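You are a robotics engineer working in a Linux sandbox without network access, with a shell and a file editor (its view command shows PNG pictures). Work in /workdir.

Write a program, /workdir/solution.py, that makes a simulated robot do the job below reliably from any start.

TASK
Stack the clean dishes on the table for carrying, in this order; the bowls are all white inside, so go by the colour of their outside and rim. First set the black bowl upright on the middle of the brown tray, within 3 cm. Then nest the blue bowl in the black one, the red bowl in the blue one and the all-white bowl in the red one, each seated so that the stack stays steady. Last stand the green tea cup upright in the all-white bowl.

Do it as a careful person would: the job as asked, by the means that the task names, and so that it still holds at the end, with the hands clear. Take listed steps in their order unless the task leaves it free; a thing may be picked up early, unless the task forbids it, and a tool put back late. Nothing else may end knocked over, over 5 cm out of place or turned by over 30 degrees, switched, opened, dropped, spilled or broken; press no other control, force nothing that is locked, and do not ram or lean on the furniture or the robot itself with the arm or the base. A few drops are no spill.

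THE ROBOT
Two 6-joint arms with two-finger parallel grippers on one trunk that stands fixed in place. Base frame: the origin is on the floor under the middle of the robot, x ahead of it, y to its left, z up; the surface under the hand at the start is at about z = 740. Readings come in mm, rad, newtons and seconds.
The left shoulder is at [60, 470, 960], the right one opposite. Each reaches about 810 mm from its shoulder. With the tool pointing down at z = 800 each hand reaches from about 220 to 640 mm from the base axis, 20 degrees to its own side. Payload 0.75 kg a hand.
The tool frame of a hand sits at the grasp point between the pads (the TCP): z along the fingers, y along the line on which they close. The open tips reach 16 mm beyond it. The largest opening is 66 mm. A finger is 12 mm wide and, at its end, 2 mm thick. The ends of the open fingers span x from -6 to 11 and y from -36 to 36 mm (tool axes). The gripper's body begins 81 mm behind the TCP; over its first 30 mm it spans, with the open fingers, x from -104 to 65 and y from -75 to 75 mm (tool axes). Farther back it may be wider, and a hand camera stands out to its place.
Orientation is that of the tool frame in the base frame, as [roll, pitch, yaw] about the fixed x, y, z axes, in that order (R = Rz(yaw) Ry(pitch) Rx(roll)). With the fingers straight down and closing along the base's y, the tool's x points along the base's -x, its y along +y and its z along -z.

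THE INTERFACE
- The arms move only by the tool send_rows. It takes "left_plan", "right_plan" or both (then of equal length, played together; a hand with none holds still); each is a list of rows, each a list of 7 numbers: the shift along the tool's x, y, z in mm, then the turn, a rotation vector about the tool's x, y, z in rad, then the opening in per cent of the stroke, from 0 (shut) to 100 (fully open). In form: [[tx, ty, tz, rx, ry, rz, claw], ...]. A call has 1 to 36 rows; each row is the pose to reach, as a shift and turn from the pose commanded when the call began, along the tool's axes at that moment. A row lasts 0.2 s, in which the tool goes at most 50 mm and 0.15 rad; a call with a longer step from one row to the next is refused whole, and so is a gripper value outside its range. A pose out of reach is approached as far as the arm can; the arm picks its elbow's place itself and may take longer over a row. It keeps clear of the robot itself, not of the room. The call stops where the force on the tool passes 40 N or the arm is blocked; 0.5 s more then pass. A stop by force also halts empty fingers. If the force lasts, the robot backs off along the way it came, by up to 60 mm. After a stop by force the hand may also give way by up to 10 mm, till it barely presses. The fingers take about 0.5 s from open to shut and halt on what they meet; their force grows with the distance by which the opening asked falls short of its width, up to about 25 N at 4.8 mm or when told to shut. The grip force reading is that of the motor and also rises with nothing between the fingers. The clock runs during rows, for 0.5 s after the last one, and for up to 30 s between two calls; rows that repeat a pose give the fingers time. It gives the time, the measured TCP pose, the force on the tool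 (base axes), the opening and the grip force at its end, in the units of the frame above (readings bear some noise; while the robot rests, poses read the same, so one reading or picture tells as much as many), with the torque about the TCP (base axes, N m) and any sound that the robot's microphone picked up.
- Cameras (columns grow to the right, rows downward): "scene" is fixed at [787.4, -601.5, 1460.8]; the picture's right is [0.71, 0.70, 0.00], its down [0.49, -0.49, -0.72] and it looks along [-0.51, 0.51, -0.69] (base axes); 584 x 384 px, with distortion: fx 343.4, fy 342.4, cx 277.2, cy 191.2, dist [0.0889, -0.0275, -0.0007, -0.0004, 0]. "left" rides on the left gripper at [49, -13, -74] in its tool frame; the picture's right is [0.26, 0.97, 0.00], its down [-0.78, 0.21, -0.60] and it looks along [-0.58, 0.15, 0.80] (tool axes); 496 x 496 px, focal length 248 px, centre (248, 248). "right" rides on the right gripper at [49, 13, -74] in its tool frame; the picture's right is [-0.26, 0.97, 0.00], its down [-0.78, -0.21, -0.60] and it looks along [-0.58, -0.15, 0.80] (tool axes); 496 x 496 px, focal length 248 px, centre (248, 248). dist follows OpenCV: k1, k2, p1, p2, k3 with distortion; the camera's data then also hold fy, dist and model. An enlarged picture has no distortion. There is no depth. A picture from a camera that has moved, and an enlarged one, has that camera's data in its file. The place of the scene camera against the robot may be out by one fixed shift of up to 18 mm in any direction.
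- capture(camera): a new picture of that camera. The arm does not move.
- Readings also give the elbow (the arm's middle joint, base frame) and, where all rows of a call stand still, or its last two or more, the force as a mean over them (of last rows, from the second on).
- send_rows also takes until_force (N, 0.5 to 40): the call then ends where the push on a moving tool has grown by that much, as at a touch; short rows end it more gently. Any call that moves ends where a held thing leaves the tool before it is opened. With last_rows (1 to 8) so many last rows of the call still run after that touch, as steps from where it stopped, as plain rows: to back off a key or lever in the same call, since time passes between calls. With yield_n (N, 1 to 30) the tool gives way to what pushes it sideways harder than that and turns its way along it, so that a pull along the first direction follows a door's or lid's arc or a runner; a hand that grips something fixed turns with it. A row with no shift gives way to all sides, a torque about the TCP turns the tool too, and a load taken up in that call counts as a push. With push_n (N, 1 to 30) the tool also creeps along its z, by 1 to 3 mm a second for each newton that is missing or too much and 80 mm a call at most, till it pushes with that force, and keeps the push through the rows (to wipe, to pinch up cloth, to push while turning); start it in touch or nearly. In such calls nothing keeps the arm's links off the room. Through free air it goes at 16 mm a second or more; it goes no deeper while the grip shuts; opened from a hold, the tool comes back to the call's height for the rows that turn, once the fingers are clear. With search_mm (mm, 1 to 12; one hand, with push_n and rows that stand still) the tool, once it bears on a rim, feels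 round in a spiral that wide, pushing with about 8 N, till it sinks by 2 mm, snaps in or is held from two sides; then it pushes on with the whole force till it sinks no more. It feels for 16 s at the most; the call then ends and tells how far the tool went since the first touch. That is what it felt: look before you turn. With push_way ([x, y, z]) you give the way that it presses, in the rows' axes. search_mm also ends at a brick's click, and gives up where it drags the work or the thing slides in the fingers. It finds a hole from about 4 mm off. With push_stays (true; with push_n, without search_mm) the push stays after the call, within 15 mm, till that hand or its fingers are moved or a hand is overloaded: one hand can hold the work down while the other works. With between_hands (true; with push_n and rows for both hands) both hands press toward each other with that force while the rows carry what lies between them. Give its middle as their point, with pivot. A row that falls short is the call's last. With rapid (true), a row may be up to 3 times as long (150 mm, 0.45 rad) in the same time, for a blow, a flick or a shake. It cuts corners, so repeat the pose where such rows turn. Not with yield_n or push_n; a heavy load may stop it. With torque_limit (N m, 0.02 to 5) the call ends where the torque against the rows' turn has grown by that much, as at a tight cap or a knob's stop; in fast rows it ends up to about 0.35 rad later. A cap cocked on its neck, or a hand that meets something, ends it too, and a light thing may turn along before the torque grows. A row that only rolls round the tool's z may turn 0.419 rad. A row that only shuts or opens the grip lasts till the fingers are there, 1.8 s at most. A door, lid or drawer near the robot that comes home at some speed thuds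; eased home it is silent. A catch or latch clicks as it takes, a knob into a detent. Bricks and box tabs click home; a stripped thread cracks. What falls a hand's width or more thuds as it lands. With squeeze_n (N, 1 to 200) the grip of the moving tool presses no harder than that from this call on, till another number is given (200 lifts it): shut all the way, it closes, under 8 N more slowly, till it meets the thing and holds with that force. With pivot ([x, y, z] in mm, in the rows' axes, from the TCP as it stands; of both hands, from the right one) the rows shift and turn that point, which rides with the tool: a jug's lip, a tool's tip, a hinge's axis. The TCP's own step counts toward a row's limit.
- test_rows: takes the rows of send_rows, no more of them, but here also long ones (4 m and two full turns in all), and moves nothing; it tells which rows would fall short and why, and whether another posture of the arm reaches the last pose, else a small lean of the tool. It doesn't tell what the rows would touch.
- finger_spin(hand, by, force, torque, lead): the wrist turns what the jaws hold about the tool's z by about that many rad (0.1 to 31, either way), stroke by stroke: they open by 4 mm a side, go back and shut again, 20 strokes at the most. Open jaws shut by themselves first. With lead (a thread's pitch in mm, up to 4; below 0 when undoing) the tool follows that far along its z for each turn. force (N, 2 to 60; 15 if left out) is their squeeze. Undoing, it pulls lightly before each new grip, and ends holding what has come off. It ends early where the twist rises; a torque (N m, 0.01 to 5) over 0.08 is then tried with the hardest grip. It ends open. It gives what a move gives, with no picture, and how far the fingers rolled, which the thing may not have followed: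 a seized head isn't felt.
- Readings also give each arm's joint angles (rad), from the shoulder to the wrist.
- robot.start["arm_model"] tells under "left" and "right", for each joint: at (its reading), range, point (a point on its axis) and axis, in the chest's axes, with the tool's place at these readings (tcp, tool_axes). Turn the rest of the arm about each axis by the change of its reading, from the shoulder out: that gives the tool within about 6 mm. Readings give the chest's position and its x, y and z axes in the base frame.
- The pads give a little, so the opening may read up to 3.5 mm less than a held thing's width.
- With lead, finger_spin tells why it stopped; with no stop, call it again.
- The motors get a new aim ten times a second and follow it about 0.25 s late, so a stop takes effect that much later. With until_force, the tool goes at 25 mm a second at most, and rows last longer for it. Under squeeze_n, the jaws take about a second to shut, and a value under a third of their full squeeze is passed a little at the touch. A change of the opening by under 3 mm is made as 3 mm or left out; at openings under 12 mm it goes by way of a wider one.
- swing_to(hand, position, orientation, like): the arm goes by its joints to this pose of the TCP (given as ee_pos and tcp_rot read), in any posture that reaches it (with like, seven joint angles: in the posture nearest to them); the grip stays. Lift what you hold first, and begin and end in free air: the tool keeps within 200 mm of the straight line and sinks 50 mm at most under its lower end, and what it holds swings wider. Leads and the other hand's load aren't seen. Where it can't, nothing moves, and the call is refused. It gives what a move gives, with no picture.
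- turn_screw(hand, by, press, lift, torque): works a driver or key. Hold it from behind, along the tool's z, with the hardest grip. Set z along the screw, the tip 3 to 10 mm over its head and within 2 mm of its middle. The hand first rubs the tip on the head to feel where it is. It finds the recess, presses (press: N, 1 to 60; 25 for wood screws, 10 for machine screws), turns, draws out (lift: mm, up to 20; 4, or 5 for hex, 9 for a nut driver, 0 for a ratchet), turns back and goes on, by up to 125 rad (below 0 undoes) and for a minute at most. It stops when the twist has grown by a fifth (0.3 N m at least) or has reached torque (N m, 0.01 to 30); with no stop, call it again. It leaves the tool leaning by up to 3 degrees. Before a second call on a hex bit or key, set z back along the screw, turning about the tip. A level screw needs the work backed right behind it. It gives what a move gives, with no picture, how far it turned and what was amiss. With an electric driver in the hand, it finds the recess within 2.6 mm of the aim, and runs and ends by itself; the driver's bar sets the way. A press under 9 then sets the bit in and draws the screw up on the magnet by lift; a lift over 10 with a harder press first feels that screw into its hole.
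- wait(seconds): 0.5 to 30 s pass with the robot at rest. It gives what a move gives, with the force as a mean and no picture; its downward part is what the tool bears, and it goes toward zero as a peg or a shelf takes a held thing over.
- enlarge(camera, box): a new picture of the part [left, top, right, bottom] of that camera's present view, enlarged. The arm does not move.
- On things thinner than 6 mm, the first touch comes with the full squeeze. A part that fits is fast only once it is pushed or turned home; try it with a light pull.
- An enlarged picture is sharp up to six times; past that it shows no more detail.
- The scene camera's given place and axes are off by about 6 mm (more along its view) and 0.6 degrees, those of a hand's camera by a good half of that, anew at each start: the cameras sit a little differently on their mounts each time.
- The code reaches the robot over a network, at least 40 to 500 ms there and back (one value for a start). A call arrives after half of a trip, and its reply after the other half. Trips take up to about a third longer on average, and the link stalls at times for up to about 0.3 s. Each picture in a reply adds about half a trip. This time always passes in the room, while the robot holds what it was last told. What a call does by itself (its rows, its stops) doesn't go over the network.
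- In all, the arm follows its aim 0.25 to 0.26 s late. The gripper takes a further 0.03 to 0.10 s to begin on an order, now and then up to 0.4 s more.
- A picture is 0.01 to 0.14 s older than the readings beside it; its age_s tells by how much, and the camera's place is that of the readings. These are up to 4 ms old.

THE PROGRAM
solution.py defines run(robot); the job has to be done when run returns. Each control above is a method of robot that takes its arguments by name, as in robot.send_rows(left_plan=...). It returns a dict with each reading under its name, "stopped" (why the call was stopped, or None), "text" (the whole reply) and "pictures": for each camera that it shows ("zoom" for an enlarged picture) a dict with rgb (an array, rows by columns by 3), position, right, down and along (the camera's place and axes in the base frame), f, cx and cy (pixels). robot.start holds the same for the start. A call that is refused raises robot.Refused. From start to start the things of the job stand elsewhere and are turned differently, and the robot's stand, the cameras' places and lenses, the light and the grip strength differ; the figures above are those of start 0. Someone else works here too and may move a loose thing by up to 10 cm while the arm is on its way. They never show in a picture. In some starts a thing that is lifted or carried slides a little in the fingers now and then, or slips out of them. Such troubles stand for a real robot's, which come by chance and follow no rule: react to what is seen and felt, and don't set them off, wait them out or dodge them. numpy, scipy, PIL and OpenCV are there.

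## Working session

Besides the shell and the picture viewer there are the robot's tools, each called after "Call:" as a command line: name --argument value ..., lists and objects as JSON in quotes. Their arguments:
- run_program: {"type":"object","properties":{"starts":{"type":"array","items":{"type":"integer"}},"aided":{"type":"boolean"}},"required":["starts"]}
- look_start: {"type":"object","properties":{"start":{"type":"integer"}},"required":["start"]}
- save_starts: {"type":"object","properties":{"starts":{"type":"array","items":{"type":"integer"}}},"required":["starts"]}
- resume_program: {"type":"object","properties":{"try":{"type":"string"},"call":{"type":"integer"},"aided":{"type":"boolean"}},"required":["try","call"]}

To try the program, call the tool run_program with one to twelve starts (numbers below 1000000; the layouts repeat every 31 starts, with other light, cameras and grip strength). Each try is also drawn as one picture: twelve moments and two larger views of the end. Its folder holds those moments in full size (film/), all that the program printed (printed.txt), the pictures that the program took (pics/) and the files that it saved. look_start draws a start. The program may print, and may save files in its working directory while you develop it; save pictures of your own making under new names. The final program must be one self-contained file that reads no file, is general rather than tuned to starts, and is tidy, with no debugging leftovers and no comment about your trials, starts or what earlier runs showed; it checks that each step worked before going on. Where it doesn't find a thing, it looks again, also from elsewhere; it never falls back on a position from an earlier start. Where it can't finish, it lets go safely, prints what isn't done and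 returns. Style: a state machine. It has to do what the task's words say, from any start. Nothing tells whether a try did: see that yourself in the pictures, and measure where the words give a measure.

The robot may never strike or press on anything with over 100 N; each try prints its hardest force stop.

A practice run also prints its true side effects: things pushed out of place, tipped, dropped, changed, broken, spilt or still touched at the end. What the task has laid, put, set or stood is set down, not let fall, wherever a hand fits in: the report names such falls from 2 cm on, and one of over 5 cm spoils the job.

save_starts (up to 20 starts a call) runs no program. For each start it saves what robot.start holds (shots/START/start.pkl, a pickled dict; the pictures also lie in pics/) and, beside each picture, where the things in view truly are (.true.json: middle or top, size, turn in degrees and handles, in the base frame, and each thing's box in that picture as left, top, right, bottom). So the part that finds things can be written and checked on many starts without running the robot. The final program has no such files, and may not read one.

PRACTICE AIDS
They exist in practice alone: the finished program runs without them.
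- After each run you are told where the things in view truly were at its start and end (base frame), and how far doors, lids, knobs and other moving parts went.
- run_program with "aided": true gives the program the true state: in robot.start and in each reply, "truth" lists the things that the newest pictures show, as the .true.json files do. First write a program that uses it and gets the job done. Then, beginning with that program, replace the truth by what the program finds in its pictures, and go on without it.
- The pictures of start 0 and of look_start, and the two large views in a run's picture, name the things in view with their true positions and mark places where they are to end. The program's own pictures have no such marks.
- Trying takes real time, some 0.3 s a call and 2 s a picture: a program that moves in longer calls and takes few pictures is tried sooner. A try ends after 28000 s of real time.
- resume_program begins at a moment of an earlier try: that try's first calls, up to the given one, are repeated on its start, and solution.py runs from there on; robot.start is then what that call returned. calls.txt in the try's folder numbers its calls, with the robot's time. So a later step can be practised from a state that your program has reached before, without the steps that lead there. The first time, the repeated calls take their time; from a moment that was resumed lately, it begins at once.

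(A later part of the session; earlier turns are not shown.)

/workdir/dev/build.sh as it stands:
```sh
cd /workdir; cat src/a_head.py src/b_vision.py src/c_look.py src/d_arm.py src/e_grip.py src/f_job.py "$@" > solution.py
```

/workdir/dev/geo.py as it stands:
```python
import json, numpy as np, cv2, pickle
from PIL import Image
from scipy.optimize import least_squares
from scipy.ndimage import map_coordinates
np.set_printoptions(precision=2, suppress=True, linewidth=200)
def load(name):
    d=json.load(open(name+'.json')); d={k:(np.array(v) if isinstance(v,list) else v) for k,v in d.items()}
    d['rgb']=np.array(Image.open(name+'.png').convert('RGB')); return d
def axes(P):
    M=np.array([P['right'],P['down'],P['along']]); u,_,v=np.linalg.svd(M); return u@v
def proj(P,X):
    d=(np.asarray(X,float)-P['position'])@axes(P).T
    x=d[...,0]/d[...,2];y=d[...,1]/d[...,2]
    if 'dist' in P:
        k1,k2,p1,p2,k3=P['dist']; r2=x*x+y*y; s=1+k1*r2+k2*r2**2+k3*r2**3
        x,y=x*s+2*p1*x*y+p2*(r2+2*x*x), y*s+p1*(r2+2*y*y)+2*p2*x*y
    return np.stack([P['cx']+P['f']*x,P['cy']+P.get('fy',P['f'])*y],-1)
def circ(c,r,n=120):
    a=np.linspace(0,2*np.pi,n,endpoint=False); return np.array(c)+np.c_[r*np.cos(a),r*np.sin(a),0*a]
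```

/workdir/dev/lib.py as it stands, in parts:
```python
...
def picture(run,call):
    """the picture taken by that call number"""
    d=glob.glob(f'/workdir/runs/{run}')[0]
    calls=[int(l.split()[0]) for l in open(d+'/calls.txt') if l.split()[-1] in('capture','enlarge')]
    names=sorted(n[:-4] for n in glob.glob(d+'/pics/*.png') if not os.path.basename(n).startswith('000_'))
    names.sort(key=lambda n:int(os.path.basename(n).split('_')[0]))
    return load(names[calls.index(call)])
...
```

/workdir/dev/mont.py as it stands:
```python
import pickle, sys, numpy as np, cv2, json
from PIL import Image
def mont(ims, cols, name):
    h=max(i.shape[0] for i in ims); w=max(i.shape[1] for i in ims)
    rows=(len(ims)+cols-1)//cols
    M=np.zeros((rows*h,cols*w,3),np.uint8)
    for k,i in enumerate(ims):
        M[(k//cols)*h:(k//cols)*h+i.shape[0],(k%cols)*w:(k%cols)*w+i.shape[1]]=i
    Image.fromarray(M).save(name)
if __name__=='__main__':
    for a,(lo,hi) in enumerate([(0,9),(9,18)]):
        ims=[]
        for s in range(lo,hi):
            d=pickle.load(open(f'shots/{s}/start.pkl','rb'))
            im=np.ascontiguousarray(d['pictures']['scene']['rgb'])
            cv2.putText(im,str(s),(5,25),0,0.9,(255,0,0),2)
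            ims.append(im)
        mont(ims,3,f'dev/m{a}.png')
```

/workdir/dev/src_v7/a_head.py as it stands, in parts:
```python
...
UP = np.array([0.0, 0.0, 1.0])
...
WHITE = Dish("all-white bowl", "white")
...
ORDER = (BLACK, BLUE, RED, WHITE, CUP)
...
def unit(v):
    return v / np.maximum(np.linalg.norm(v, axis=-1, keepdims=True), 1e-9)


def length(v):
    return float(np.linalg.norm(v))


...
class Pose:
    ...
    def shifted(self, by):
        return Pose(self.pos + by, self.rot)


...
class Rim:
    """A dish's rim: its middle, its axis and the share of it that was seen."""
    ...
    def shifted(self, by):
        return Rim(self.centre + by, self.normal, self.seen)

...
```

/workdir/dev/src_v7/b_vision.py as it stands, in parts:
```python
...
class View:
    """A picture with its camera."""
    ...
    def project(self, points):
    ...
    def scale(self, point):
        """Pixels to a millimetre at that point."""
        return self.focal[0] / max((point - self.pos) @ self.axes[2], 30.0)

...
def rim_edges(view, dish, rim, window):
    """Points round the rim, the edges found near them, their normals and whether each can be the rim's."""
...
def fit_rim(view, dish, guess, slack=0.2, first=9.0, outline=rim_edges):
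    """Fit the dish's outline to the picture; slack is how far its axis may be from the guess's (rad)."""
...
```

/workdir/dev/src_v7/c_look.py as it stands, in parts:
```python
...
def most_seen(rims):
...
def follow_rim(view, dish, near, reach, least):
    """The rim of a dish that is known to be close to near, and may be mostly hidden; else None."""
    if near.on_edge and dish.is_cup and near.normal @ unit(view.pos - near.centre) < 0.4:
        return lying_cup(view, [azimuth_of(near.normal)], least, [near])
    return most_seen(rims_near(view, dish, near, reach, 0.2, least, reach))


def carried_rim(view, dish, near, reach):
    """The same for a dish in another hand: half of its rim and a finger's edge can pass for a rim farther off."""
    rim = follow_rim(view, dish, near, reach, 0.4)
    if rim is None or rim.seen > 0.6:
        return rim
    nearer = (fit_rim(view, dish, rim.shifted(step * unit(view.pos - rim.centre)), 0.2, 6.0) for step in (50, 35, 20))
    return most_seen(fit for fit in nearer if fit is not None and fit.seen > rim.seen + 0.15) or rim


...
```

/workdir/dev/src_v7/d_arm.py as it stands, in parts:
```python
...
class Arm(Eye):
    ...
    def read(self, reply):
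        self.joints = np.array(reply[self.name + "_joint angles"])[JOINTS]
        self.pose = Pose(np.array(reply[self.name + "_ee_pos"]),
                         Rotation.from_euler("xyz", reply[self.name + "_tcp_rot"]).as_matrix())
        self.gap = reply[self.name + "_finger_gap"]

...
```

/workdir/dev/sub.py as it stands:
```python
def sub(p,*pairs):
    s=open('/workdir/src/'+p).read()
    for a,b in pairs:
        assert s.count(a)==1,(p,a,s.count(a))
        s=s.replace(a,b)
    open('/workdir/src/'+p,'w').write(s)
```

View /workdir/dev/m.png

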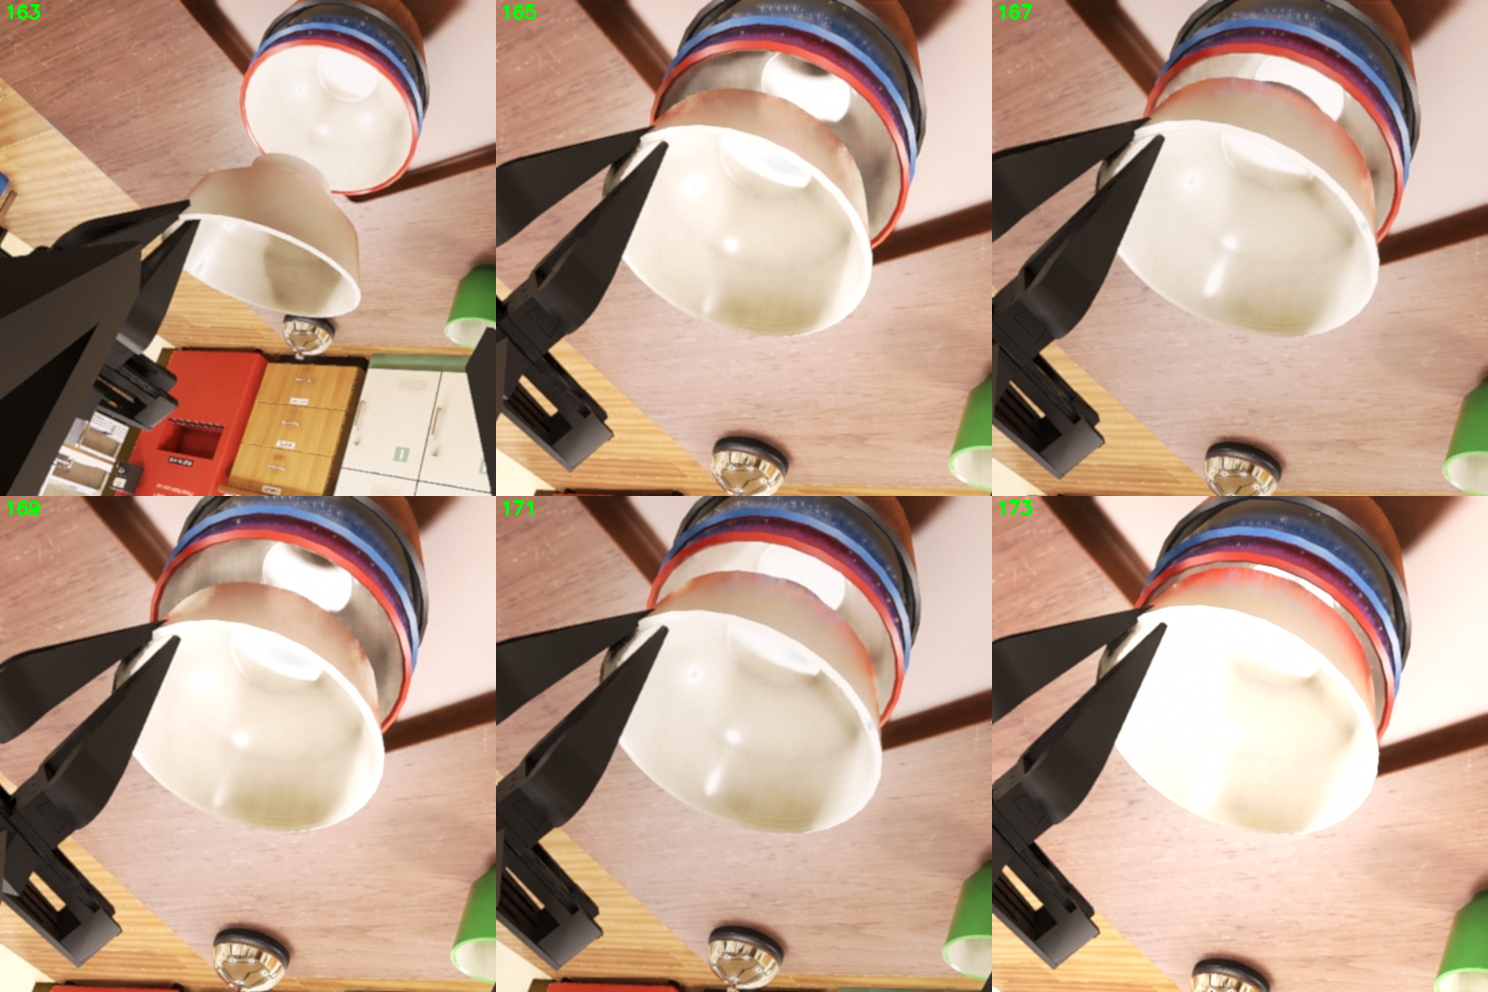

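```bash
cd /workdir/dev && cat > t54.py <<'E'
from lib import *
import re
from multiprocessing import Pool
S=[]
for f in sorted(glob.glob('/workdir/runs/03[0-9]_*/trace.txt')):
    run=f.split('/')[-2]
    for l in open(f):
        m=re.match(r'\s+#(\d+) (carried_rim|sight) (\w+) \[([^\]]*)\] d\[([^\]]*)\] n([\d.]+) s([\d.]+)',l)
        if m: S.append((run,int(m[1]),m[3],np.array(m[4].split(),float),np.array(m[5].split(),float),float(m[7])))
print(len(S))
for c in 'black blue red white green'.split():
    s=np.array([x[5] for x in S if x[2]==c]); print(c,len(s),np.percentile(s,[1,5,25,50,75]))
D={d.colour:d for d in ORDER}
def one(x):
    run,call,c,p,d,s=x
    try: v=View(picture(run,call))
    except Exception as e: return None
    dish=D[c]; near=Rim(p-d,UP)
    rim=follow_rim(v,dish,near,25,0.4)
    if rim is None: return None
    out=[rim]
    u=unit(v.pos-rim.centre)
    for first,steps,wn in((6,(50,35,20),0),(4.5,(50,35,20),0),(4.5,(50,35,20),1),(4,(50,36,24,12),1),(5,(50,36,24,12),1)):
        G=[near]*wn+[rim.shifted(k*u) for k in steps]
        out.append(most_seen(f for f in (fit_rim(v,dish,g,0.2,first) for g in G) if f is not None and f.seen>rim.seen+0.15) or rim)
    return run,call,c,[(round(r.seen,2),round(length(r.centre-rim.centre))) for r in out]
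with Pool(2) as P: O=[o for o in P.map(one,[x for x in S if x[5]<=0.6 and x[2]!='black']) if o]
for o in O:
    if len(set(o[3]))>1 or o[3][0][0]<.5: print(*o)
print(len(O))
E
time python t54.py
```

```text
995
black 191 [0.48 0.52 0.72 0.78 0.82]
blue 183 [0.72 0.75 0.8  0.85 0.88]
red 191 [0.71 0.75 0.8  0.83 0.85]
white 204 [0.42 0.45 0.77 0.83 0.85]
green 226 [0.47 0.56 0.76 0.79 0.83]
034_start188 428 green [(0.44, 0), (0.44, 0), (0.44, 0), (0.44, 0), (0.44, 0), (0.44, 0)]
034_start188 432 green [(0.47, 0), (0.47, 0), (0.47, 0), (0.47, 0), (0.47, 0), (0.47, 0)]
034_start188 437 green [(0.43, 0), (0.43, 0), (0.43, 0), (0.43, 0), (0.43, 0), (0.43, 0)]
034_start190 352 green [(0.49, 0), (0.49, 0), (0.49, 0), (0.49, 0), (0.49, 0), (0.49, 0)]
034_start200 319 green [(0.48, 0), (0.48, 0), (0.48, 0), (0.48, 0), (0.48, 0), (0.48, 0)]
034_start200 323 green [(0.49, 0), (0.49, 0), (0.49, 0), (0.49, 0), (0.49, 0), (0.49, 0)]
034_start200 331 green [(0.47, 0), (0.47, 0), (0.47, 0), (0.47, 0), (0.47, 0), (0.47, 0)]
039_start225 165 white [(0.43, 0), (0.43, 0), (0.43, 0), (0.43, 0), (0.43, 0), (0.43, 0)]
039_start225 167 white [(0.43, 0), (0.6, 15), (0.6, 15), (0.6, 15), (0.6, 15), (0.6, 15)]
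039_start225 169 white [(0.43, 0), (0.43, 0), (0.43, 0), (0.43, 0), (0.43, 0), (0.43, 0)]
039_start225 171 white [(0.42, 0), (0.42, 0), (0.42, 0), (0.42, 0), (0.42, 0), (0.42, 0)]
039_start225 173 white [(0.44, 0), (0.44, 0), (0.44, 0), (0.44, 0), (0.44, 0), (0.44, 0)]
039_start225 175 white [(0.4, 0), (0.57, 15), (0.57, 15), (0.57, 15), (0.57, 15), (0.57, 15)]
039_start225 177 white [(0.42, 0), (0.42, 0), (0.57, 15), (0.57, 15), (0.42, 0), (0.57, 15)]
039_start225 190 white [(0.44, 0), (0.67, 13), (0.67, 13), (0.67, 13), (0.67, 13), (0.66, 13)]
039_start225 192 white [(0.42, 0), (0.42, 0), (0.42, 0), (0.42, 0), (0.42, 0), (0.42, 0)]
23
real	0m12.347s
user	0m23.999s
sys	0m0.114s
```

```bash
cd /workdir/dev && cat > t55.py <<'E'
from lib import *
ims=[]
for call,p in ((165,[367,179,878]),(169,[371,179,878]),(173,[363,187,870])):
    v=View(picture('039_start225',call)); near=Rim(np.array(p,float),UP)
    rim=follow_rim(v,WHITE,near,25,0.4); u=unit(v.pos-rim.centre)
    for r in (rim,fit_rim(v,WHITE,rim.shifted(15*u),0.2,2.5)):
        im=np.ascontiguousarray(cv2.resize(np.clip(v.rgb,0,255).astype(np.uint8),None,fx=1.3,fy=1.3))
        pts,ed,no,good=rim_edges(v,WHITE,r,3.0)
        for q,e,g in zip(v.project(pts),ed,good):
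            cv2.circle(im,tuple(int(round(x*1.3)) for x in q),1,(0,160,0) if g else (255,0,0),-1)
        print(call,r.centre,r.seen,v.white,v.scale(r.centre)); ims.append(im)
mont(ims[::2]+ims[1::2],3,'m.png')
E
python t55.py
```

```text
165 [380.06 169.32 869.34] 0.4305555555555556 255.0 2.289163885156309
165 [369.16 176.38 878.93] 0.5555555555555556 255.0 2.398152389371002
169 [384.31 172.45 866.15] 0.4305555555555556 255.0 2.2868724767976554
169 [371.53 180.13 880.03] 0.5625 255.0 2.4184625935874156
173 [376.88 180.17 858.38] 0.4444444444444444 255.0 2.3842518483688697
173 [376.39 180.34 859.2 ] 0.4305555555555556 255.0 2.3894931714387613
```

View /workdir/dev/m.png

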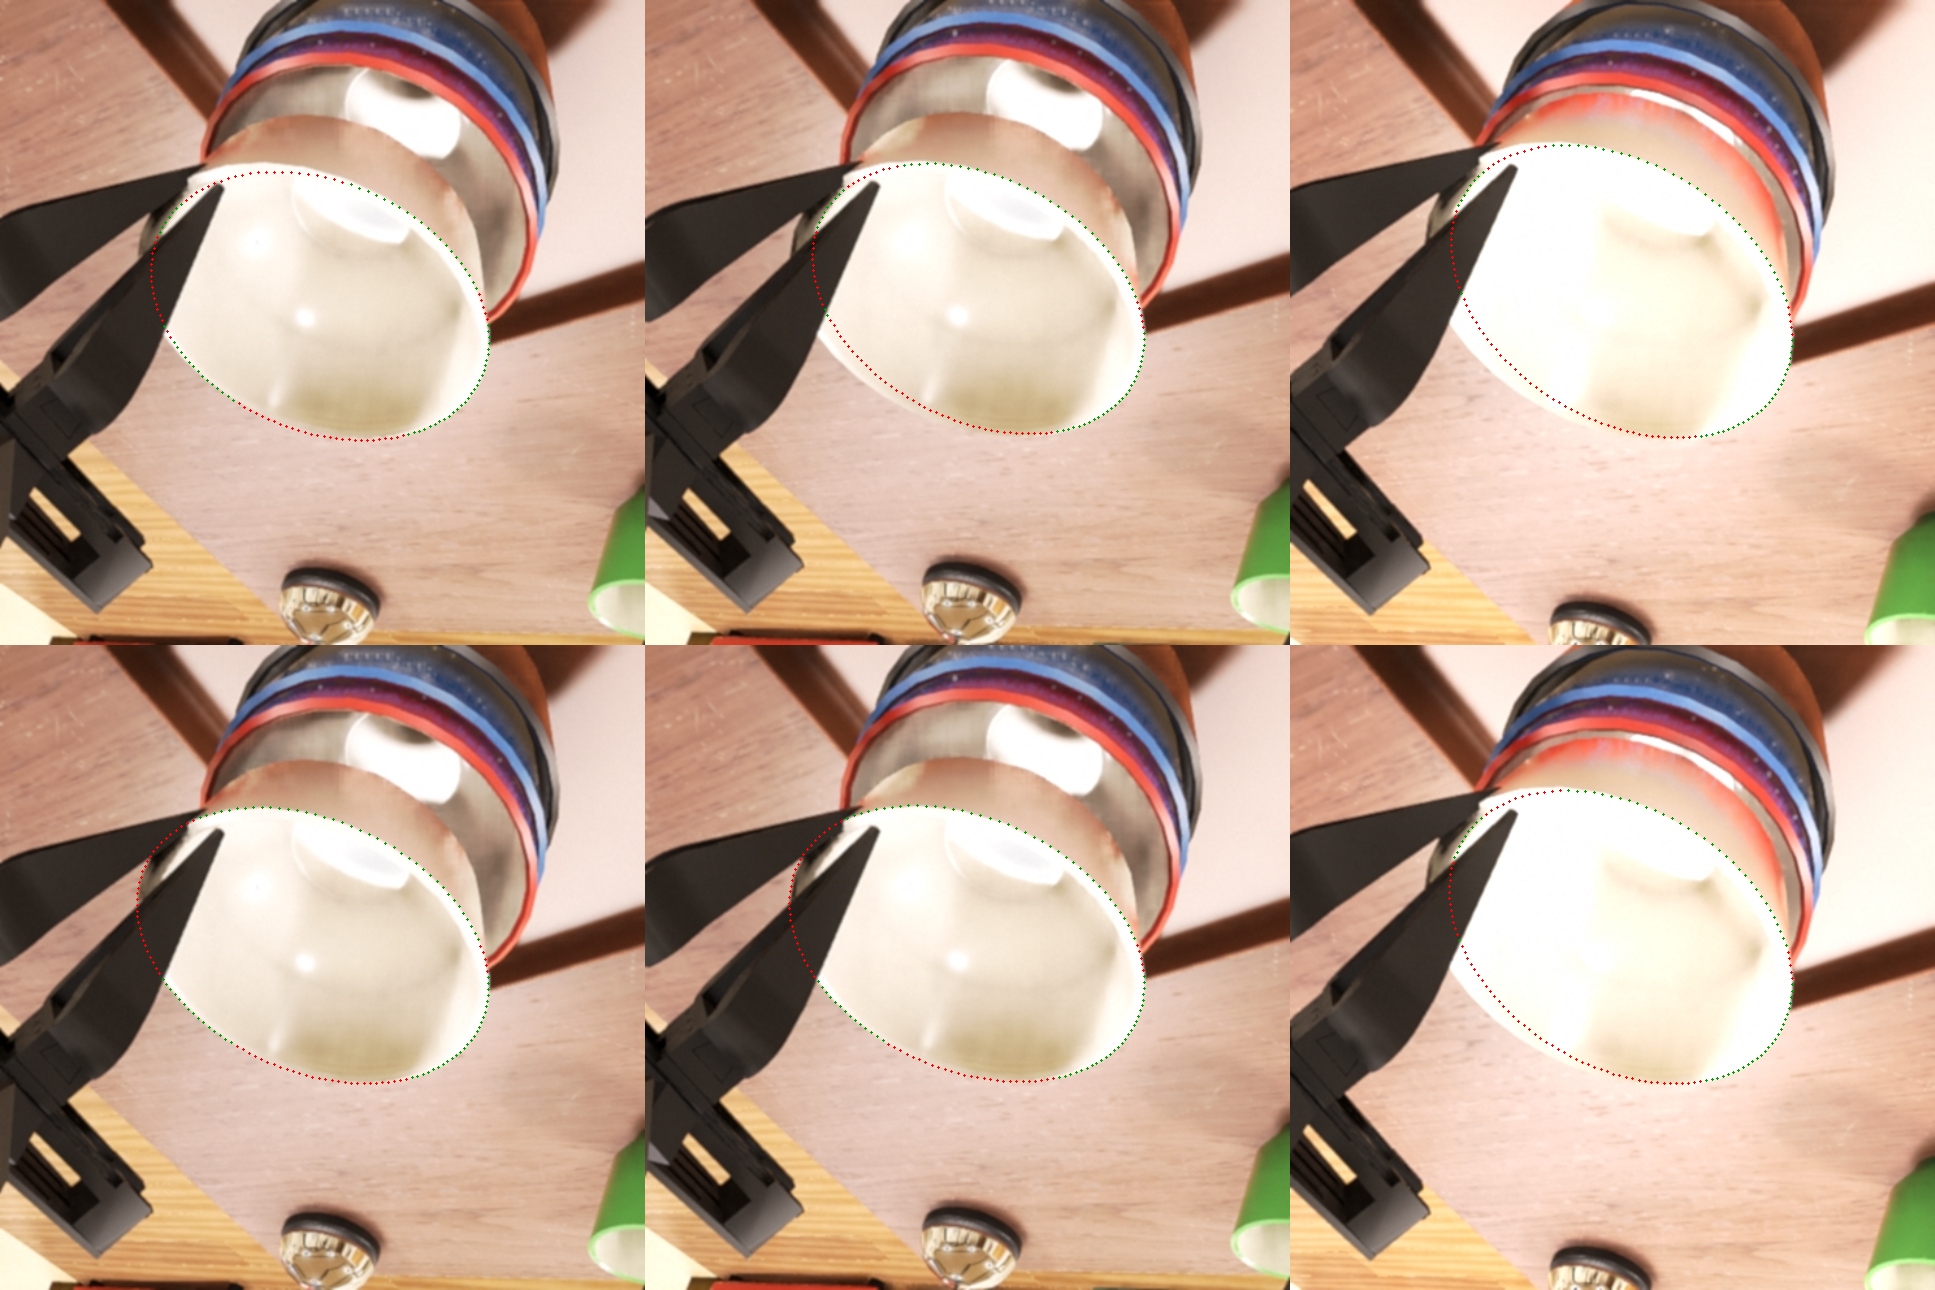

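```bash
cd /workdir/dev && python - <<'E'
s=open('t54.py').read()
a=s.index("    for first,steps,wn"); b=s.index("    return run,call")
s=s[:a]+'''    for mar,G in ((.15,[(50,6),(35,6),(20,6)]),(.07,[(50,6),(35,6),(20,6)]),(.07,[(k,4) for k in (50,40,30,20,10)]),(.07,[(k,3) for k in (48,40,32,24,16,8)]),(.07,[(k,5) for k in (50,35,20,10)])):
        out.append(most_seen(f for f in (fit_rim(v,dish,rim.shifted(k*u),0.2,first) for k,first in G) if f is not None and f.seen>rim.seen+mar) or rim)
'''+s[b:]
s=s.replace("runs/03[0-9]_*","runs/0[23][0-9]_*").replace(" and x[2]!='black'","")
open('t56.py','w').write(s)
E
time python t56.py
```

```text
1946
black 419 [0.49 0.59 0.71 0.77 0.82]
blue 375 [0.67 0.74 0.81 0.85 0.88]
red 371 [0.7  0.74 0.79 0.83 0.85]
white 383 [0.42 0.65 0.78 0.83 0.85]
green 398 [0.47 0.55 0.74 0.79 0.83]
020_start131 286 black [(0.46, 0), (0.46, 0), (0.46, 0), (0.46, 0), (0.46, 0), (0.46, 0)]
025_start138 145 white [(0.48, 0), (0.48, 0), (0.48, 0), (0.48, 0), (0.48, 0), (0.48, 0)]
026_start157 304 green [(0.46, 0), (0.46, 0), (0.46, 0), (0.46, 0), (0.46, 0), (0.46, 0)]
026_start157 311 green [(0.49, 0), (0.49, 0), (0.49, 0), (0.49, 0), (0.49, 0), (0.49, 0)]
034_start188 428 green [(0.44, 0), (0.44, 0), (0.44, 0), (0.44, 0), (0.44, 0), (0.44, 0)]
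034_start188 432 green [(0.47, 0), (0.47, 0), (0.47, 0), (0.47, 0), (0.47, 0), (0.47, 0)]
034_start188 437 green [(0.43, 0), (0.43, 0), (0.43, 0), (0.43, 0), (0.43, 0), (0.43, 0)]
034_start189 25 black [(0.41, 0), (0.41, 0), (0.41, 0), (0.41, 0), (0.41, 0), (0.41, 0)]
034_start190 352 green [(0.49, 0), (0.49, 0), (0.49, 0), (0.49, 0), (0.49, 0), (0.49, 0)]
034_start200 319 green [(0.48, 0), (0.48, 0), (0.48, 0), (0.48, 0), (0.48, 0), (0.48, 0)]
034_start200 323 green [(0.49, 0), (0.49, 0), (0.49, 0), (0.49, 0), (0.49, 0), (0.49, 0)]
034_start200 331 green [(0.47, 0), (0.47, 0), (0.47, 0), (0.47, 0), (0.47, 0), (0.47, 0)]
038_start219 23 black [(0.49, 0), (0.49, 0), (0.49, 0), (0.49, 0), (0.49, 0), (0.49, 0)]
038_start220 33 black [(0.49, 0), (0.49, 0), (0.49, 0), (0.49, 0), (0.49, 0), (0.49, 0)]
038_start220 146 black [(0.49, 0), (0.49, 0), (0.49, 0), (0.49, 0), (0.49, 0), (0.49, 0)]
039_start225 39 black [(0.42, 0), (0.42, 0), (0.42, 0), (0.42, 0), (0.42, 0), (0.42, 0)]
039_start225 165 white [(0.43, 0), (0.43, 0), (0.56, 16), (0.56, 16), (0.56, 16), (0.56, 16)]
039_start225 167 white [(0.43, 0), (0.6, 15), (0.6, 15), (0.59, 15), (0.59, 15), (0.6, 15)]
039_start225 169 white [(0.43, 0), (0.43, 0), (0.56, 20), (0.56, 20), (0.56, 20), (0.56, 21)]
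039_start225 171 white [(0.42, 0), (0.42, 0), (0.57, 15), (0.57, 15), (0.57, 15), (0.57, 15)]
039_start225 173 white [(0.44, 0), (0.44, 0), (0.58, 21), (0.58, 21), (0.59, 21), (0.58, 22)]
039_start225 175 white [(0.4, 0), (0.57, 15), (0.57, 15), (0.57, 15), (0.58, 15), (0.57, 15)]
039_start225 177 white [(0.42, 0), (0.42, 0), (0.56, 15), (0.57, 15), (0.57, 15), (0.57, 15)]
039_start225 190 white [(0.44, 0), (0.67, 13), (0.67, 13), (0.67, 13), (0.67, 13), (0.67, 13)]
039_start225 192 white [(0.42, 0), (0.42, 0), (0.56, 15), (0.56, 15), (0.56, 15), (0.56, 15)]
63
real	0m39.600s
user	1m13.276s
sys	0m0.112s
```

```bash
cd /workdir && python - <<'E'
exec(open('dev/sub.py').read())
sub('b_vision.py' if 'def carried_rim' in open('src/b_vision.py').read() else 'c_look.py',("fit.seen > rim.seen + 0.15) or rim","fit.seen > rim.seen + 0.07) or rim"))
E
grep -n "rim.seen + 0.07" src/*.py; sh dev/build.sh dev/trace.py
```

```text
src/c_look.py:97:    return most_seen(fit for fit in nearer if fit is not None and fit.seen > rim.seen + 0.07) or rim
```

Call:
run_program --starts '[248,249,250,251,252,253,254,255,256,257,258,259]' --aided true

```text
start 248: the program ran to its end; ended at 285 s after 203 calls; force stops 0; side effects: none; picture: runs/040_start248/film.png
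truly, at the start (base frame, mm): rice bowl middle [258.0, 183.0, 771.0], turned -6.0 degrees; guest room tray middle [336.0, -81.0, 750.0], turned -87.0 degrees; rice bowl middle [310.0, -345.0, 771.0], turned 21.0 degrees; rice bowl middle [443.0, 195.0, 771.0], turned 141.0 degrees; rice bowl middle [555.0, -348.0, 771.0], turned -180.0 degrees; tea cup middle [595.0, -159.0, 778.0], turned -111.0 degrees; desk bell middle [750.0, -344.0, 771.0], turned -90.0 degrees
truly, at the end (base frame, mm): rice bowl middle [334.0, -82.0, 775.0], turned 54.0 degrees; guest room tray middle [336.0, -81.0, 750.0], turned -87.0 degrees; rice bowl middle [334.0, -81.0, 796.0], turned 143.0 degrees; rice bowl middle [334.0, -81.0, 817.0], turned 59.0 degrees; rice bowl middle [334.0, -81.0, 839.0], turned -103.0 degrees; tea cup middle [333.0, -80.0, 857.0], turned -65.0 degrees
Done: the four bowls are nested on the tray and the cup stands in the top one.

start 249: the program ran to its end; ended at 306 s after 216 calls; force stops 0; side effects: none; picture: runs/040_start249/film.png
truly, at the start (base frame, mm): rice bowl middle [244.0, 105.0, 771.0], turned -162.0 degrees; guest room tray middle [350.0, -142.0, 750.0], turned -90.0 degrees; rice bowl middle [320.0, -395.0, 771.0], turned 14.0 degrees; rice bowl middle [384.0, 106.0, 771.0], turned 142.0 degrees; rice bowl middle [559.0, -391.0, 771.0], turned 54.0 degrees; tea cup middle [607.0, -228.0, 778.0], turned -8.0 degrees; drink can middle [670.0, 100.0, 801.0], turned -60.0 degrees
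truly, at the end (base frame, mm): rice bowl middle [361.0, -135.0, 775.0], turned -163.0 degrees; guest room tray middle [350.0, -141.0, 750.0], turned -90.0 degrees; rice bowl middle [362.0, -135.0, 795.0], turned 135.0 degrees; rice bowl middle [361.0, -135.0, 808.0], turned 135.0 degrees; rice bowl middle [361.0, -135.0, 821.0], turned 135.0 degrees; tea cup middle [362.0, -133.0, 839.0], turned 27.0 degrees
setback @13 black: the fingers don't get round the black bowl's rim
Done: the four bowls are nested on the tray and the cup stands in the top one.

start 250: the program ran to its end; ended at 394 s after 220 calls; force stops 0; side effects: none; picture: runs/040_start250/film.png
truly, at the start (base frame, mm): rice bowl middle [275.0, 237.0, 771.0], turned -141.0 degrees; guest room tray middle [358.0, -52.0, 750.0], turned -94.0 degrees; rice bowl middle [334.0, -349.0, 771.0], turned 76.0 degrees; rice bowl middle [468.0, 229.0, 771.0], turned -143.0 degrees; rice bowl middle [511.0, -300.0, 771.0], turned 75.0 degrees; tea cup middle [620.0, -117.0, 778.0], turned 78.0 degrees; desk bell middle [746.0, -310.0, 771.0], turned -90.0 degrees; drink can middle [720.0, 150.0, 801.0], turned -60.0 degrees
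truly, at the end (base frame, mm): rice bowl middle [365.0, -52.0, 775.0], turned -79.0 degrees; guest room tray middle [358.0, -52.0, 750.0], turned -94.0 degrees; rice bowl middle [365.0, -52.0, 788.0], turned -151.0 degrees; rice bowl middle [365.0, -52.0, 801.0], turned 137.0 degrees; rice bowl middle [365.0, -52.0, 815.0], turned 173.0 degrees; tea cup middle [364.0, -50.0, 833.0], turned 157.0 degrees
setback @178 green: a move was stopped (stopped in row 6 (right hand): the held thing left the tool; the commanded pose is now the measured one)
Done: the four bowls are nested on the tray and the cup stands in the top one.

start 251: the program ran to its end; ended at 338 s after 207 calls; force stops 0; side effects: none; picture: runs/040_start251/film.png
truly, at the start (base frame, mm): rice bowl middle [383.0, 276.0, 771.0], turned -100.0 degrees; guest room tray middle [334.0, -58.0, 750.0], turned 100.0 degrees; rice bowl middle [340.0, -295.0, 771.0], turned -90.0 degrees; rice bowl middle [599.0, 120.0, 771.0], turned -90.0 degrees; rice bowl middle [586.0, -216.0, 771.0], turned -4.0 degrees; tea cup middle [561.0, -24.0, 778.0], turned 70.0 degrees
truly, at the end (base frame, mm): rice bowl middle [341.0, -63.0, 775.0], turned 170.0 degrees; guest room tray middle [334.0, -58.0, 750.0], turned 100.0 degrees; rice bowl middle [341.0, -63.0, 793.0], turned -4.0 degrees; rice bowl middle [341.0, -63.0, 811.0], turned -118.0 degrees; rice bowl middle [341.0, -63.0, 829.0], turned 32.0 degrees; tea cup middle [341.0, -62.0, 847.0], turned 137.0 degrees
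Done: the four bowls are nested on the tray and the cup stands in the top one.

start 252: the program ran to its end; ended at 353 s after 210 calls; force stops 0; side effects: none; picture: runs/040_start252/film.png
truly, at the start (base frame, mm): rice bowl middle [315.0, 346.0, 771.0], turned -174.0 degrees; guest room tray middle [325.0, 47.0, 750.0], turned -93.0 degrees; rice bowl middle [310.0, -235.0, 771.0], turned -79.0 degrees; rice bowl middle [614.0, 279.0, 771.0], turned 131.0 degrees; rice bowl middle [492.0, -206.0, 771.0], turned -20.0 degrees; tea cup middle [576.0, 104.0, 778.0], turned -89.0 degrees
truly, at the end (base frame, mm): rice bowl middle [332.0, 45.0, 775.0], turned -89.0 degrees; guest room tray middle [325.0, 47.0, 750.0], turned -93.0 degrees; rice bowl middle [332.0, 45.0, 788.0], turned -161.0 degrees; rice bowl middle [332.0, 45.0, 801.0], turned 91.0 degrees; rice bowl middle [332.0, 45.0, 815.0], turned -53.0 degrees; tea cup middle [331.0, 46.0, 833.0], turned -169.0 degrees
Done: the four bowls are nested on the tray and the cup stands in the top one.

start 253: the program ran to its end; ended at 295 s after 207 calls; force stops 0; side effects: none; picture: runs/040_start253/film.png
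truly, at the start (base frame, mm): rice bowl middle [263.0, 190.0, 771.0], turned -86.0 degrees; guest room tray middle [319.0, -100.0, 750.0], turned -90.0 degrees; rice bowl middle [288.0, -339.0, 771.0], turned 69.0 degrees; rice bowl middle [425.0, 168.0, 771.0], turned -46.0 degrees; rice bowl middle [477.0, -393.0, 771.0], turned -19.0 degrees; tea cup middle [618.0, -172.0, 778.0], turned 108.0 degrees; desk bell middle [719.0, -360.0, 771.0], turned -90.0 degrees; drink can middle [720.0, 100.0, 801.0], turned -60.0 degrees
truly, at the end (base frame, mm): rice bowl middle [322.0, -102.0, 775.0], turned -41.0 degrees; guest room tray middle [319.0, -100.0, 750.0], turned -90.0 degrees; rice bowl middle [322.0, -102.0, 793.0], turned -179.0 degrees; rice bowl middle [322.0, -102.0, 806.0], turned -143.0 degrees; rice bowl middle [322.0, -102.0, 820.0], turned 73.0 degrees; tea cup middle [322.0, -100.0, 838.0], turned -166.0 degrees
Done: the four bowls are nested on the tray and the cup stands in the top one.

start 254: the program ran to its end; ended at 338 s after 252 calls; force stops 0; side effects: none; picture: runs/040_start254/film.png
truly, at the start (base frame, mm): rice bowl middle [276.0, 376.0, 771.0], turned 63.0 degrees; guest room tray middle [318.0, 100.0, 750.0], turned -90.0 degrees; rice bowl middle [283.0, -185.0, 771.0], turned 123.0 degrees; rice bowl middle [565.0, 275.0, 771.0], turned 155.0 degrees; rice bowl middle [506.0, -26.0, 771.0], turned -65.0 degrees; tea cup middle [583.0, 132.0, 778.0], turned 153.0 degrees; drink can middle [720.0, 300.0, 801.0], turned -60.0 degrees
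truly, at the end (base frame, mm): rice bowl middle [320.0, 92.0, 775.0], turned -83.0 degrees; guest room tray middle [320.0, 98.0, 750.0], turned -90.0 degrees; rice bowl middle [320.0, 92.0, 788.0], turned 97.0 degrees; rice bowl middle [320.0, 92.0, 801.0], turned 61.0 degrees; rice bowl middle [320.0, 92.0, 815.0], turned -47.0 degrees; tea cup middle [319.0, 90.0, 833.0], turned 70.0 degrees
setback @64 blue: a move was stopped (stopped in row 12 (right hand): the held thing left the tool; the commanded pose is now the measured one)
setback @128 red: the fingers don't get round the red bowl's rim
Done: the four bowls are nested on the tray and the cup stands in the top one.

start 255: the program ran to its end; ended at 287 s after 208 calls; force stops 0; side effects: none; picture: runs/040_start255/film.png
truly, at the start (base frame, mm): rice bowl middle [274.0, 271.0, 771.0], turned -172.0 degrees; guest room tray middle [296.0, -38.0, 750.0], turned 87.0 degrees; rice bowl middle [368.0, -284.0, 771.0], turned 56.0 degrees; rice bowl middle [485.0, 254.0, 771.0], turned 142.0 degrees; rice bowl middle [521.0, -291.0, 771.0], turned 176.0 degrees; tea cup middle [545.0, -82.0, 778.0], turned 143.0 degrees; drink can middle [670.0, 200.0, 801.0], turned -60.0 degrees
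truly, at the end (base frame, mm): rice bowl middle [295.0, -45.0, 775.0], turned -108.0 degrees; guest room tray middle [296.0, -39.0, 750.0], turned 87.0 degrees; rice bowl middle [295.0, -45.0, 788.0], turned 144.0 degrees; rice bowl middle [295.0, -45.0, 801.0], turned 36.0 degrees; rice bowl middle [295.0, -45.0, 823.0], turned -92.0 degrees; tea cup middle [294.0, -44.0, 841.0], turned -131.0 degrees
Done: the four bowls are nested on the tray and the cup stands in the top one.

start 256: the program ran to its end; ended at 376 s after 243 calls; force stops 0; side effects: none; picture: runs/040_start256/film.png
truly, at the start (base frame, mm): rice bowl middle [303.0, 398.0, 771.0], turned -83.0 degrees; guest room tray middle [359.0, 174.0, 750.0], turned 9.0 degrees; rice bowl middle [329.0, -124.0, 771.0], turned -2.0 degrees; rice bowl middle [533.0, 402.0, 771.0], turned -166.0 degrees; rice bowl middle [597.0, -151.0, 771.0], turned 80.0 degrees; tea cup middle [677.0, 191.0, 778.0], turned 126.0 degrees; drink can middle [670.0, 350.0, 801.0], turned -60.0 degrees
truly, at the end (base frame, mm): rice bowl middle [358.0, 175.0, 775.0], turned 73.0 degrees; guest room tray middle [360.0, 171.0, 750.0], turned 8.0 degrees; rice bowl middle [358.0, 175.0, 788.0], turned -35.0 degrees; rice bowl middle [359.0, 175.0, 809.0], turned 87.0 degrees; rice bowl middle [358.0, 175.0, 830.0], turned 169.0 degrees; tea cup middle [358.0, 174.0, 848.0], turned 45.0 degrees
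Done: the four bowls are nested on the tray and the cup stands in the top one.

start 257: the program ran to its end; ended at 367 s after 200 calls; force stops 0; side effects: none; picture: runs/040_start257/film.png
truly, at the start (base frame, mm): rice bowl middle [397.0, 177.0, 771.0], turned -170.0 degrees; guest room tray middle [321.0, -87.0, 750.0], turned -92.0 degrees; rice bowl middle [341.0, -338.0, 771.0], turned 162.0 degrees; rice bowl middle [590.0, 165.0, 771.0], turned 111.0 degrees; rice bowl middle [641.0, -285.0, 771.0], turned -151.0 degrees; tea cup middle [594.0, -118.0, 778.0], turned -143.0 degrees; drink can middle [720.0, 100.0, 801.0], turned -60.0 degrees
truly, at the end (base frame, mm): rice bowl middle [321.0, -91.0, 775.0], turned 104.0 degrees; guest room tray middle [321.0, -87.0, 750.0], turned -92.0 degrees; rice bowl middle [321.0, -91.0, 788.0], turned -76.0 degrees; rice bowl middle [321.0, -91.0, 801.0], turned 68.0 degrees; rice bowl middle [321.0, -91.0, 815.0], turned -112.0 degrees; tea cup middle [322.0, -90.0, 833.0], turned -61.0 degrees
Done: the four bowls are nested on the tray and the cup stands in the top one.

start 258: the program ran to its end; ended at 399 s after 279 calls; force stops 0; side effects: none; picture: runs/040_start258/film.png
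truly, at the start (base frame, mm): rice bowl middle [298.0, 211.0, 771.0], turned -91.0 degrees; guest room tray middle [380.0, -72.0, 750.0], turned -2.0 degrees; rice bowl middle [399.0, -323.0, 771.0], turned -168.0 degrees; rice bowl middle [550.0, 196.0, 771.0], turned 132.0 degrees; rice bowl middle [627.0, -250.0, 771.0], turned 179.0 degrees; tea cup middle [628.0, -84.0, 778.0], turned 178.0 degrees
truly, at the end (base frame, mm): rice bowl middle [383.0, -76.0, 775.0], turned -46.0 degrees; guest room tray middle [380.0, -72.0, 750.0], turned -2.0 degrees; rice bowl middle [383.0, -76.0, 788.0], turned -82.0 degrees; rice bowl middle [383.0, -76.0, 801.0], turned 98.0 degrees; rice bowl middle [383.0, -76.0, 815.0], turned -154.0 degrees; tea cup middle [383.0, -77.0, 833.0], turned 100.0 degrees
setback @180 green: a move was stopped (stopped in row 6 (right hand): the held thing left the tool; the commanded pose is now the measured one)
setback @197 green: the green tea cup can't go straight to its place
Done: the four bowls are nested on the tray and the cup stands in the top one.

start 259: the program ran to its end; ended at 271 s after 203 calls; force stops 0; side effects: none; picture: runs/040_start259/film.png
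truly, at the start (base frame, mm): rice bowl middle [309.0, 161.0, 771.0], turned -165.0 degrees; guest room tray middle [287.0, -72.0, 750.0], turned 89.0 degrees; rice bowl middle [295.0, -379.0, 771.0], turned 108.0 degrees; rice bowl middle [504.0, 96.0, 771.0], turned 33.0 degrees; rice bowl middle [500.0, -401.0, 771.0], turned -174.0 degrees; tea cup middle [508.0, -204.0, 778.0], turned -127.0 degrees; desk bell middle [702.0, -360.0, 771.0], turned -90.0 degrees
truly, at the end (base frame, mm): rice bowl middle [288.0, -74.0, 775.0], turned -127.0 degrees; guest room tray middle [287.0, -72.0, 750.0], turned 89.0 degrees; rice bowl middle [288.0, -74.0, 788.0], turned -127.0 degrees; rice bowl middle [288.0, -74.0, 801.0], turned 17.0 degrees; rice bowl middle [288.0, -74.0, 823.0], turned -68.0 degrees; tea cup middle [289.0, -73.0, 841.0], turned -99.0 degrees
Done: the four bowls are nested on the tray and the cup stands in the top one.
```

```bash
cd /workdir && diff -r src dev/src_v7; sed -n 1,60p runs/040_start256/trace.txt | cut -c1-210; grep -c "" runs/040_start256/trace.txt; grep -n "^[A-Z]" runs/040_start256/trace.txt | awk '{printf "%s ",$1$2}' | sed 's/[0-9]*://g'
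```

```text
diff -r src/c_look.py dev/src_v7/c_look.py
97c97
<     return most_seen(fit for fit in nearer if fit is not None and fit.seen > rim.seen + 0.07) or rim
---
>     return most_seen(fit for fit in nearer if fit is not None and fit.seen > rim.seen + 0.15) or rim
offsets [array([-2.2,  3.6,  2.1]), array([ 4.2,  2.4, -6.2])]
SURVEY #0 t0
   #4 find_dishes red [514. 416. 807.] d[-4. -7. -9.] n0.8 s0.97  TRUE [533 402 771]t0y-166
   #5 find_dishes blue [312. -98. 815.] d[-1.  1. -1.] n0.5 s0.86  TRUE [ 329 -124  771]t0y-2
   #6 find_dishes black [284. 414. 808.] d[-5. -7. -7.] n0.8 s0.96  TRUE [303 398 771]t0y-83
   #7 find_dishes white [ 574. -136.  804.] d[ -5. -14. -11.] n0.5 s0.92  TRUE [ 597 -151  771]t0y80
   #8 find_dishes green [655. 202. 816.] d[ -3. -13. -13.] n0.6 s0.99  TRUE [677 191 778]t0y126
CHOOSE #9 t9
    black left az 286/85 f-1 p0.00 c1.2 tray [337.3 189.3 760. ] cans [array([656., 384., 862.])] shift [ 0.   0.  -6.2]
REACH #9 t9
   #11 reach black [312. 404. 803.] d[ 28. -10.   1.] n2.3 s0.74  TRUE [303 398 771]t0y-83
STRADDLE #11 t19
   #13 straddle black [311. 400. 801.] d[ 1. -0. -1.] n1.9 s0.61 togo [ 4.2  2.6 28. ] TRUE [303 398 771]t0y-83
   #15 straddle black [310. 399. 801.] d[-0.  0. -0.] n1.7 s0.40 togo [ 0.9  1.3 -1.2] TRUE [303 398 771]t0y-83
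PINCH #15 t24
   F [-4.1  1.5  4.6] gap 3.1 z 801.9
LIFT #16 t26
   #18 held_rim black [312. 400. 823.] d[5. 2. 1.] n2.0 s0.24  TRUE [304 399 792]t3y-88
   #18 held_rim black NONE  TRUE [304 399 792]t3y-88
   #18 held_rim black NONE  TRUE [304 399 792]t3y-88
   #18 held_rim black NONE  TRUE [304 399 792]t3y-88
   #18 held_rim black NONE  TRUE [304 399 792]t3y-88
   #18 held_rim black NONE  TRUE [304 399 792]t3y-88
   #18 held_rim black NONE  TRUE [304 399 792]t3y-88
   #18 held_rim black NONE  TRUE [304 399 792]t3y-88
   #18 held_rim black NONE  TRUE [304 399 792]t3y-88
CARRY #18 t28
   #21 held_rim black [357. 177. 847.] d[ 0.  0. -0.] n3.2 s0.26  TRUE [363 179 822]t2y71
   #21 held_rim black NONE  TRUE [363 179 822]t2y71
   #21 held_rim black NONE  TRUE [363 179 822]t2y71
   #21 held_rim black NONE  TRUE [363 179 822]t2y71
   #21 held_rim black NONE  TRUE [363 179 822]t2y71
   #21 held_rim black NONE  TRUE [363 179 822]t2y71
   #21 held_rim black NONE  TRUE [363 179 822]t2y71
   #21 held_rim black NONE  TRUE [363 179 822]t2y71
   #21 held_rim black NONE  TRUE [363 179 822]t2y71
AIM #21 t40
   #24 carried_rim black NONE  TRUE [363 179 823]t2y71
LOWER #24 t40
   #26 carried_rim black NONE  TRUE [371 175 792]t1y71
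SET_DOWN #26 t46
   #35 carried_rim black NONE  TRUE [373 175 775]t1y71
   F [-4.9  2.  -2.7] gap 3.1 z 802.0
RELEASE #35 t56
SURVEY #39 t68
   #41 find_dishes black [353. 190. 806.] d[ -5.  -9. -10.] n0.4 s0.94  TRUE [373 174 775]t0y71
   #42 find_dishes blue [311. -98. 808.] d[-4. -8. -7.] n0.4 s0.84  TRUE [ 329 -124  771]t0y-2
   #43 find_dishes red [513. 416. 800.] d[ -7. -10. -16.] n0.8 s0.97  TRUE [533 402 771]t0y-166
   #44 find_dishes white [ 574. -136.  799.] d[ -5. -21. -17.] n0.5 s0.92  TRUE [ 597 -151  771]t0y80
   #45 find_dishes green [656. 202. 811.] d[ -4. -18. -18.] n0.5 s1.00  TRUE [677 191 778]t0y126
CHOOSE #46 t68
    black left az 76/85 f-1 p0.00 c1.0 tray [337.3 189.3 760. ] cans [array([656., 376., 862.])] shift [ 0.   0.  -6.2]
REACH #46 t68
   #48 reach black [367. 179. 798.] d[ 14. -11.  -7.] n1.8 s0.83  TRUE [373 174 775]t0y71
STRADDLE #48 t76
   #50 straddle black [367. 174. 799.] d[ 2. -3. -0.] n1.6 s0.63 togo [-4.5 -3.3 29.7] TRUE [373 174 775]t0y71
   #52 straddle black [367. 173. 799.] d[ 1. -0. -0.] n1.6 s0.38 togo [-3.3 -1.4  0.9] TRUE [373 174 775]t0y71
PINCH #52 t82
   F [-0.2  1.5  5.4] gap 3.1 z 805.6
LIFT #53 t84
252
SURVEY#0 CHOOSE#9 REACH#9 STRADDLE#11 PINCH#15 LIFT#16 CARRY#18 AIM#21 LOWER#24 SET_DOWN#26 RELEASE#35 SURVEY#39 CHOOSE#46 REACH#46 STRADDLE#48 PINCH#52 LIFT#53 CARRY#55 AIM#57 LOWER#60 SET_DOWN#62 RELEASE#70 SURVEY#74 CHOOSE#81 SURVEY#81 CHOOSE#89 WATCH#89 REACH#89 STRADDLE#91 PINCH#95 LIFT#96 CARRY#98 AIM#100 STEP_ASIDE#100 WATCH#101 CARRY#104 AIM#106 LOWER#108 SET_DOWN#112 RELEASE#117 CHECK#121 SURVEY#122 CHOOSE#130 WATCH#130 REACH#133 STRADDLE#135 PINCH#139 LIFT#140 CARRY#142 AIM#144 LOWER#146 SET_DOWN#152 RELEASE#157 CHECK#161 SURVEY#162 CHOOSE#169 WATCH#169 REACH#172 STRADDLE#174 PINCH#180 LIFT#181 CARRY#183 AIM#185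 LOWER#187 SET_DOWN#191 RELEASE#196 CHECK#200 SURVEY#201 CHOOSE#206 WATCH#206 REACH#209 STRADDLE#212 PINCH#216 LIFT#217 CARRY#219 AIM#221 LOWER#223 SET_DOWN#227 RELEASE#234 CHECK#238 SURVEY#239 REPORT#243 END['bowl[358 
```

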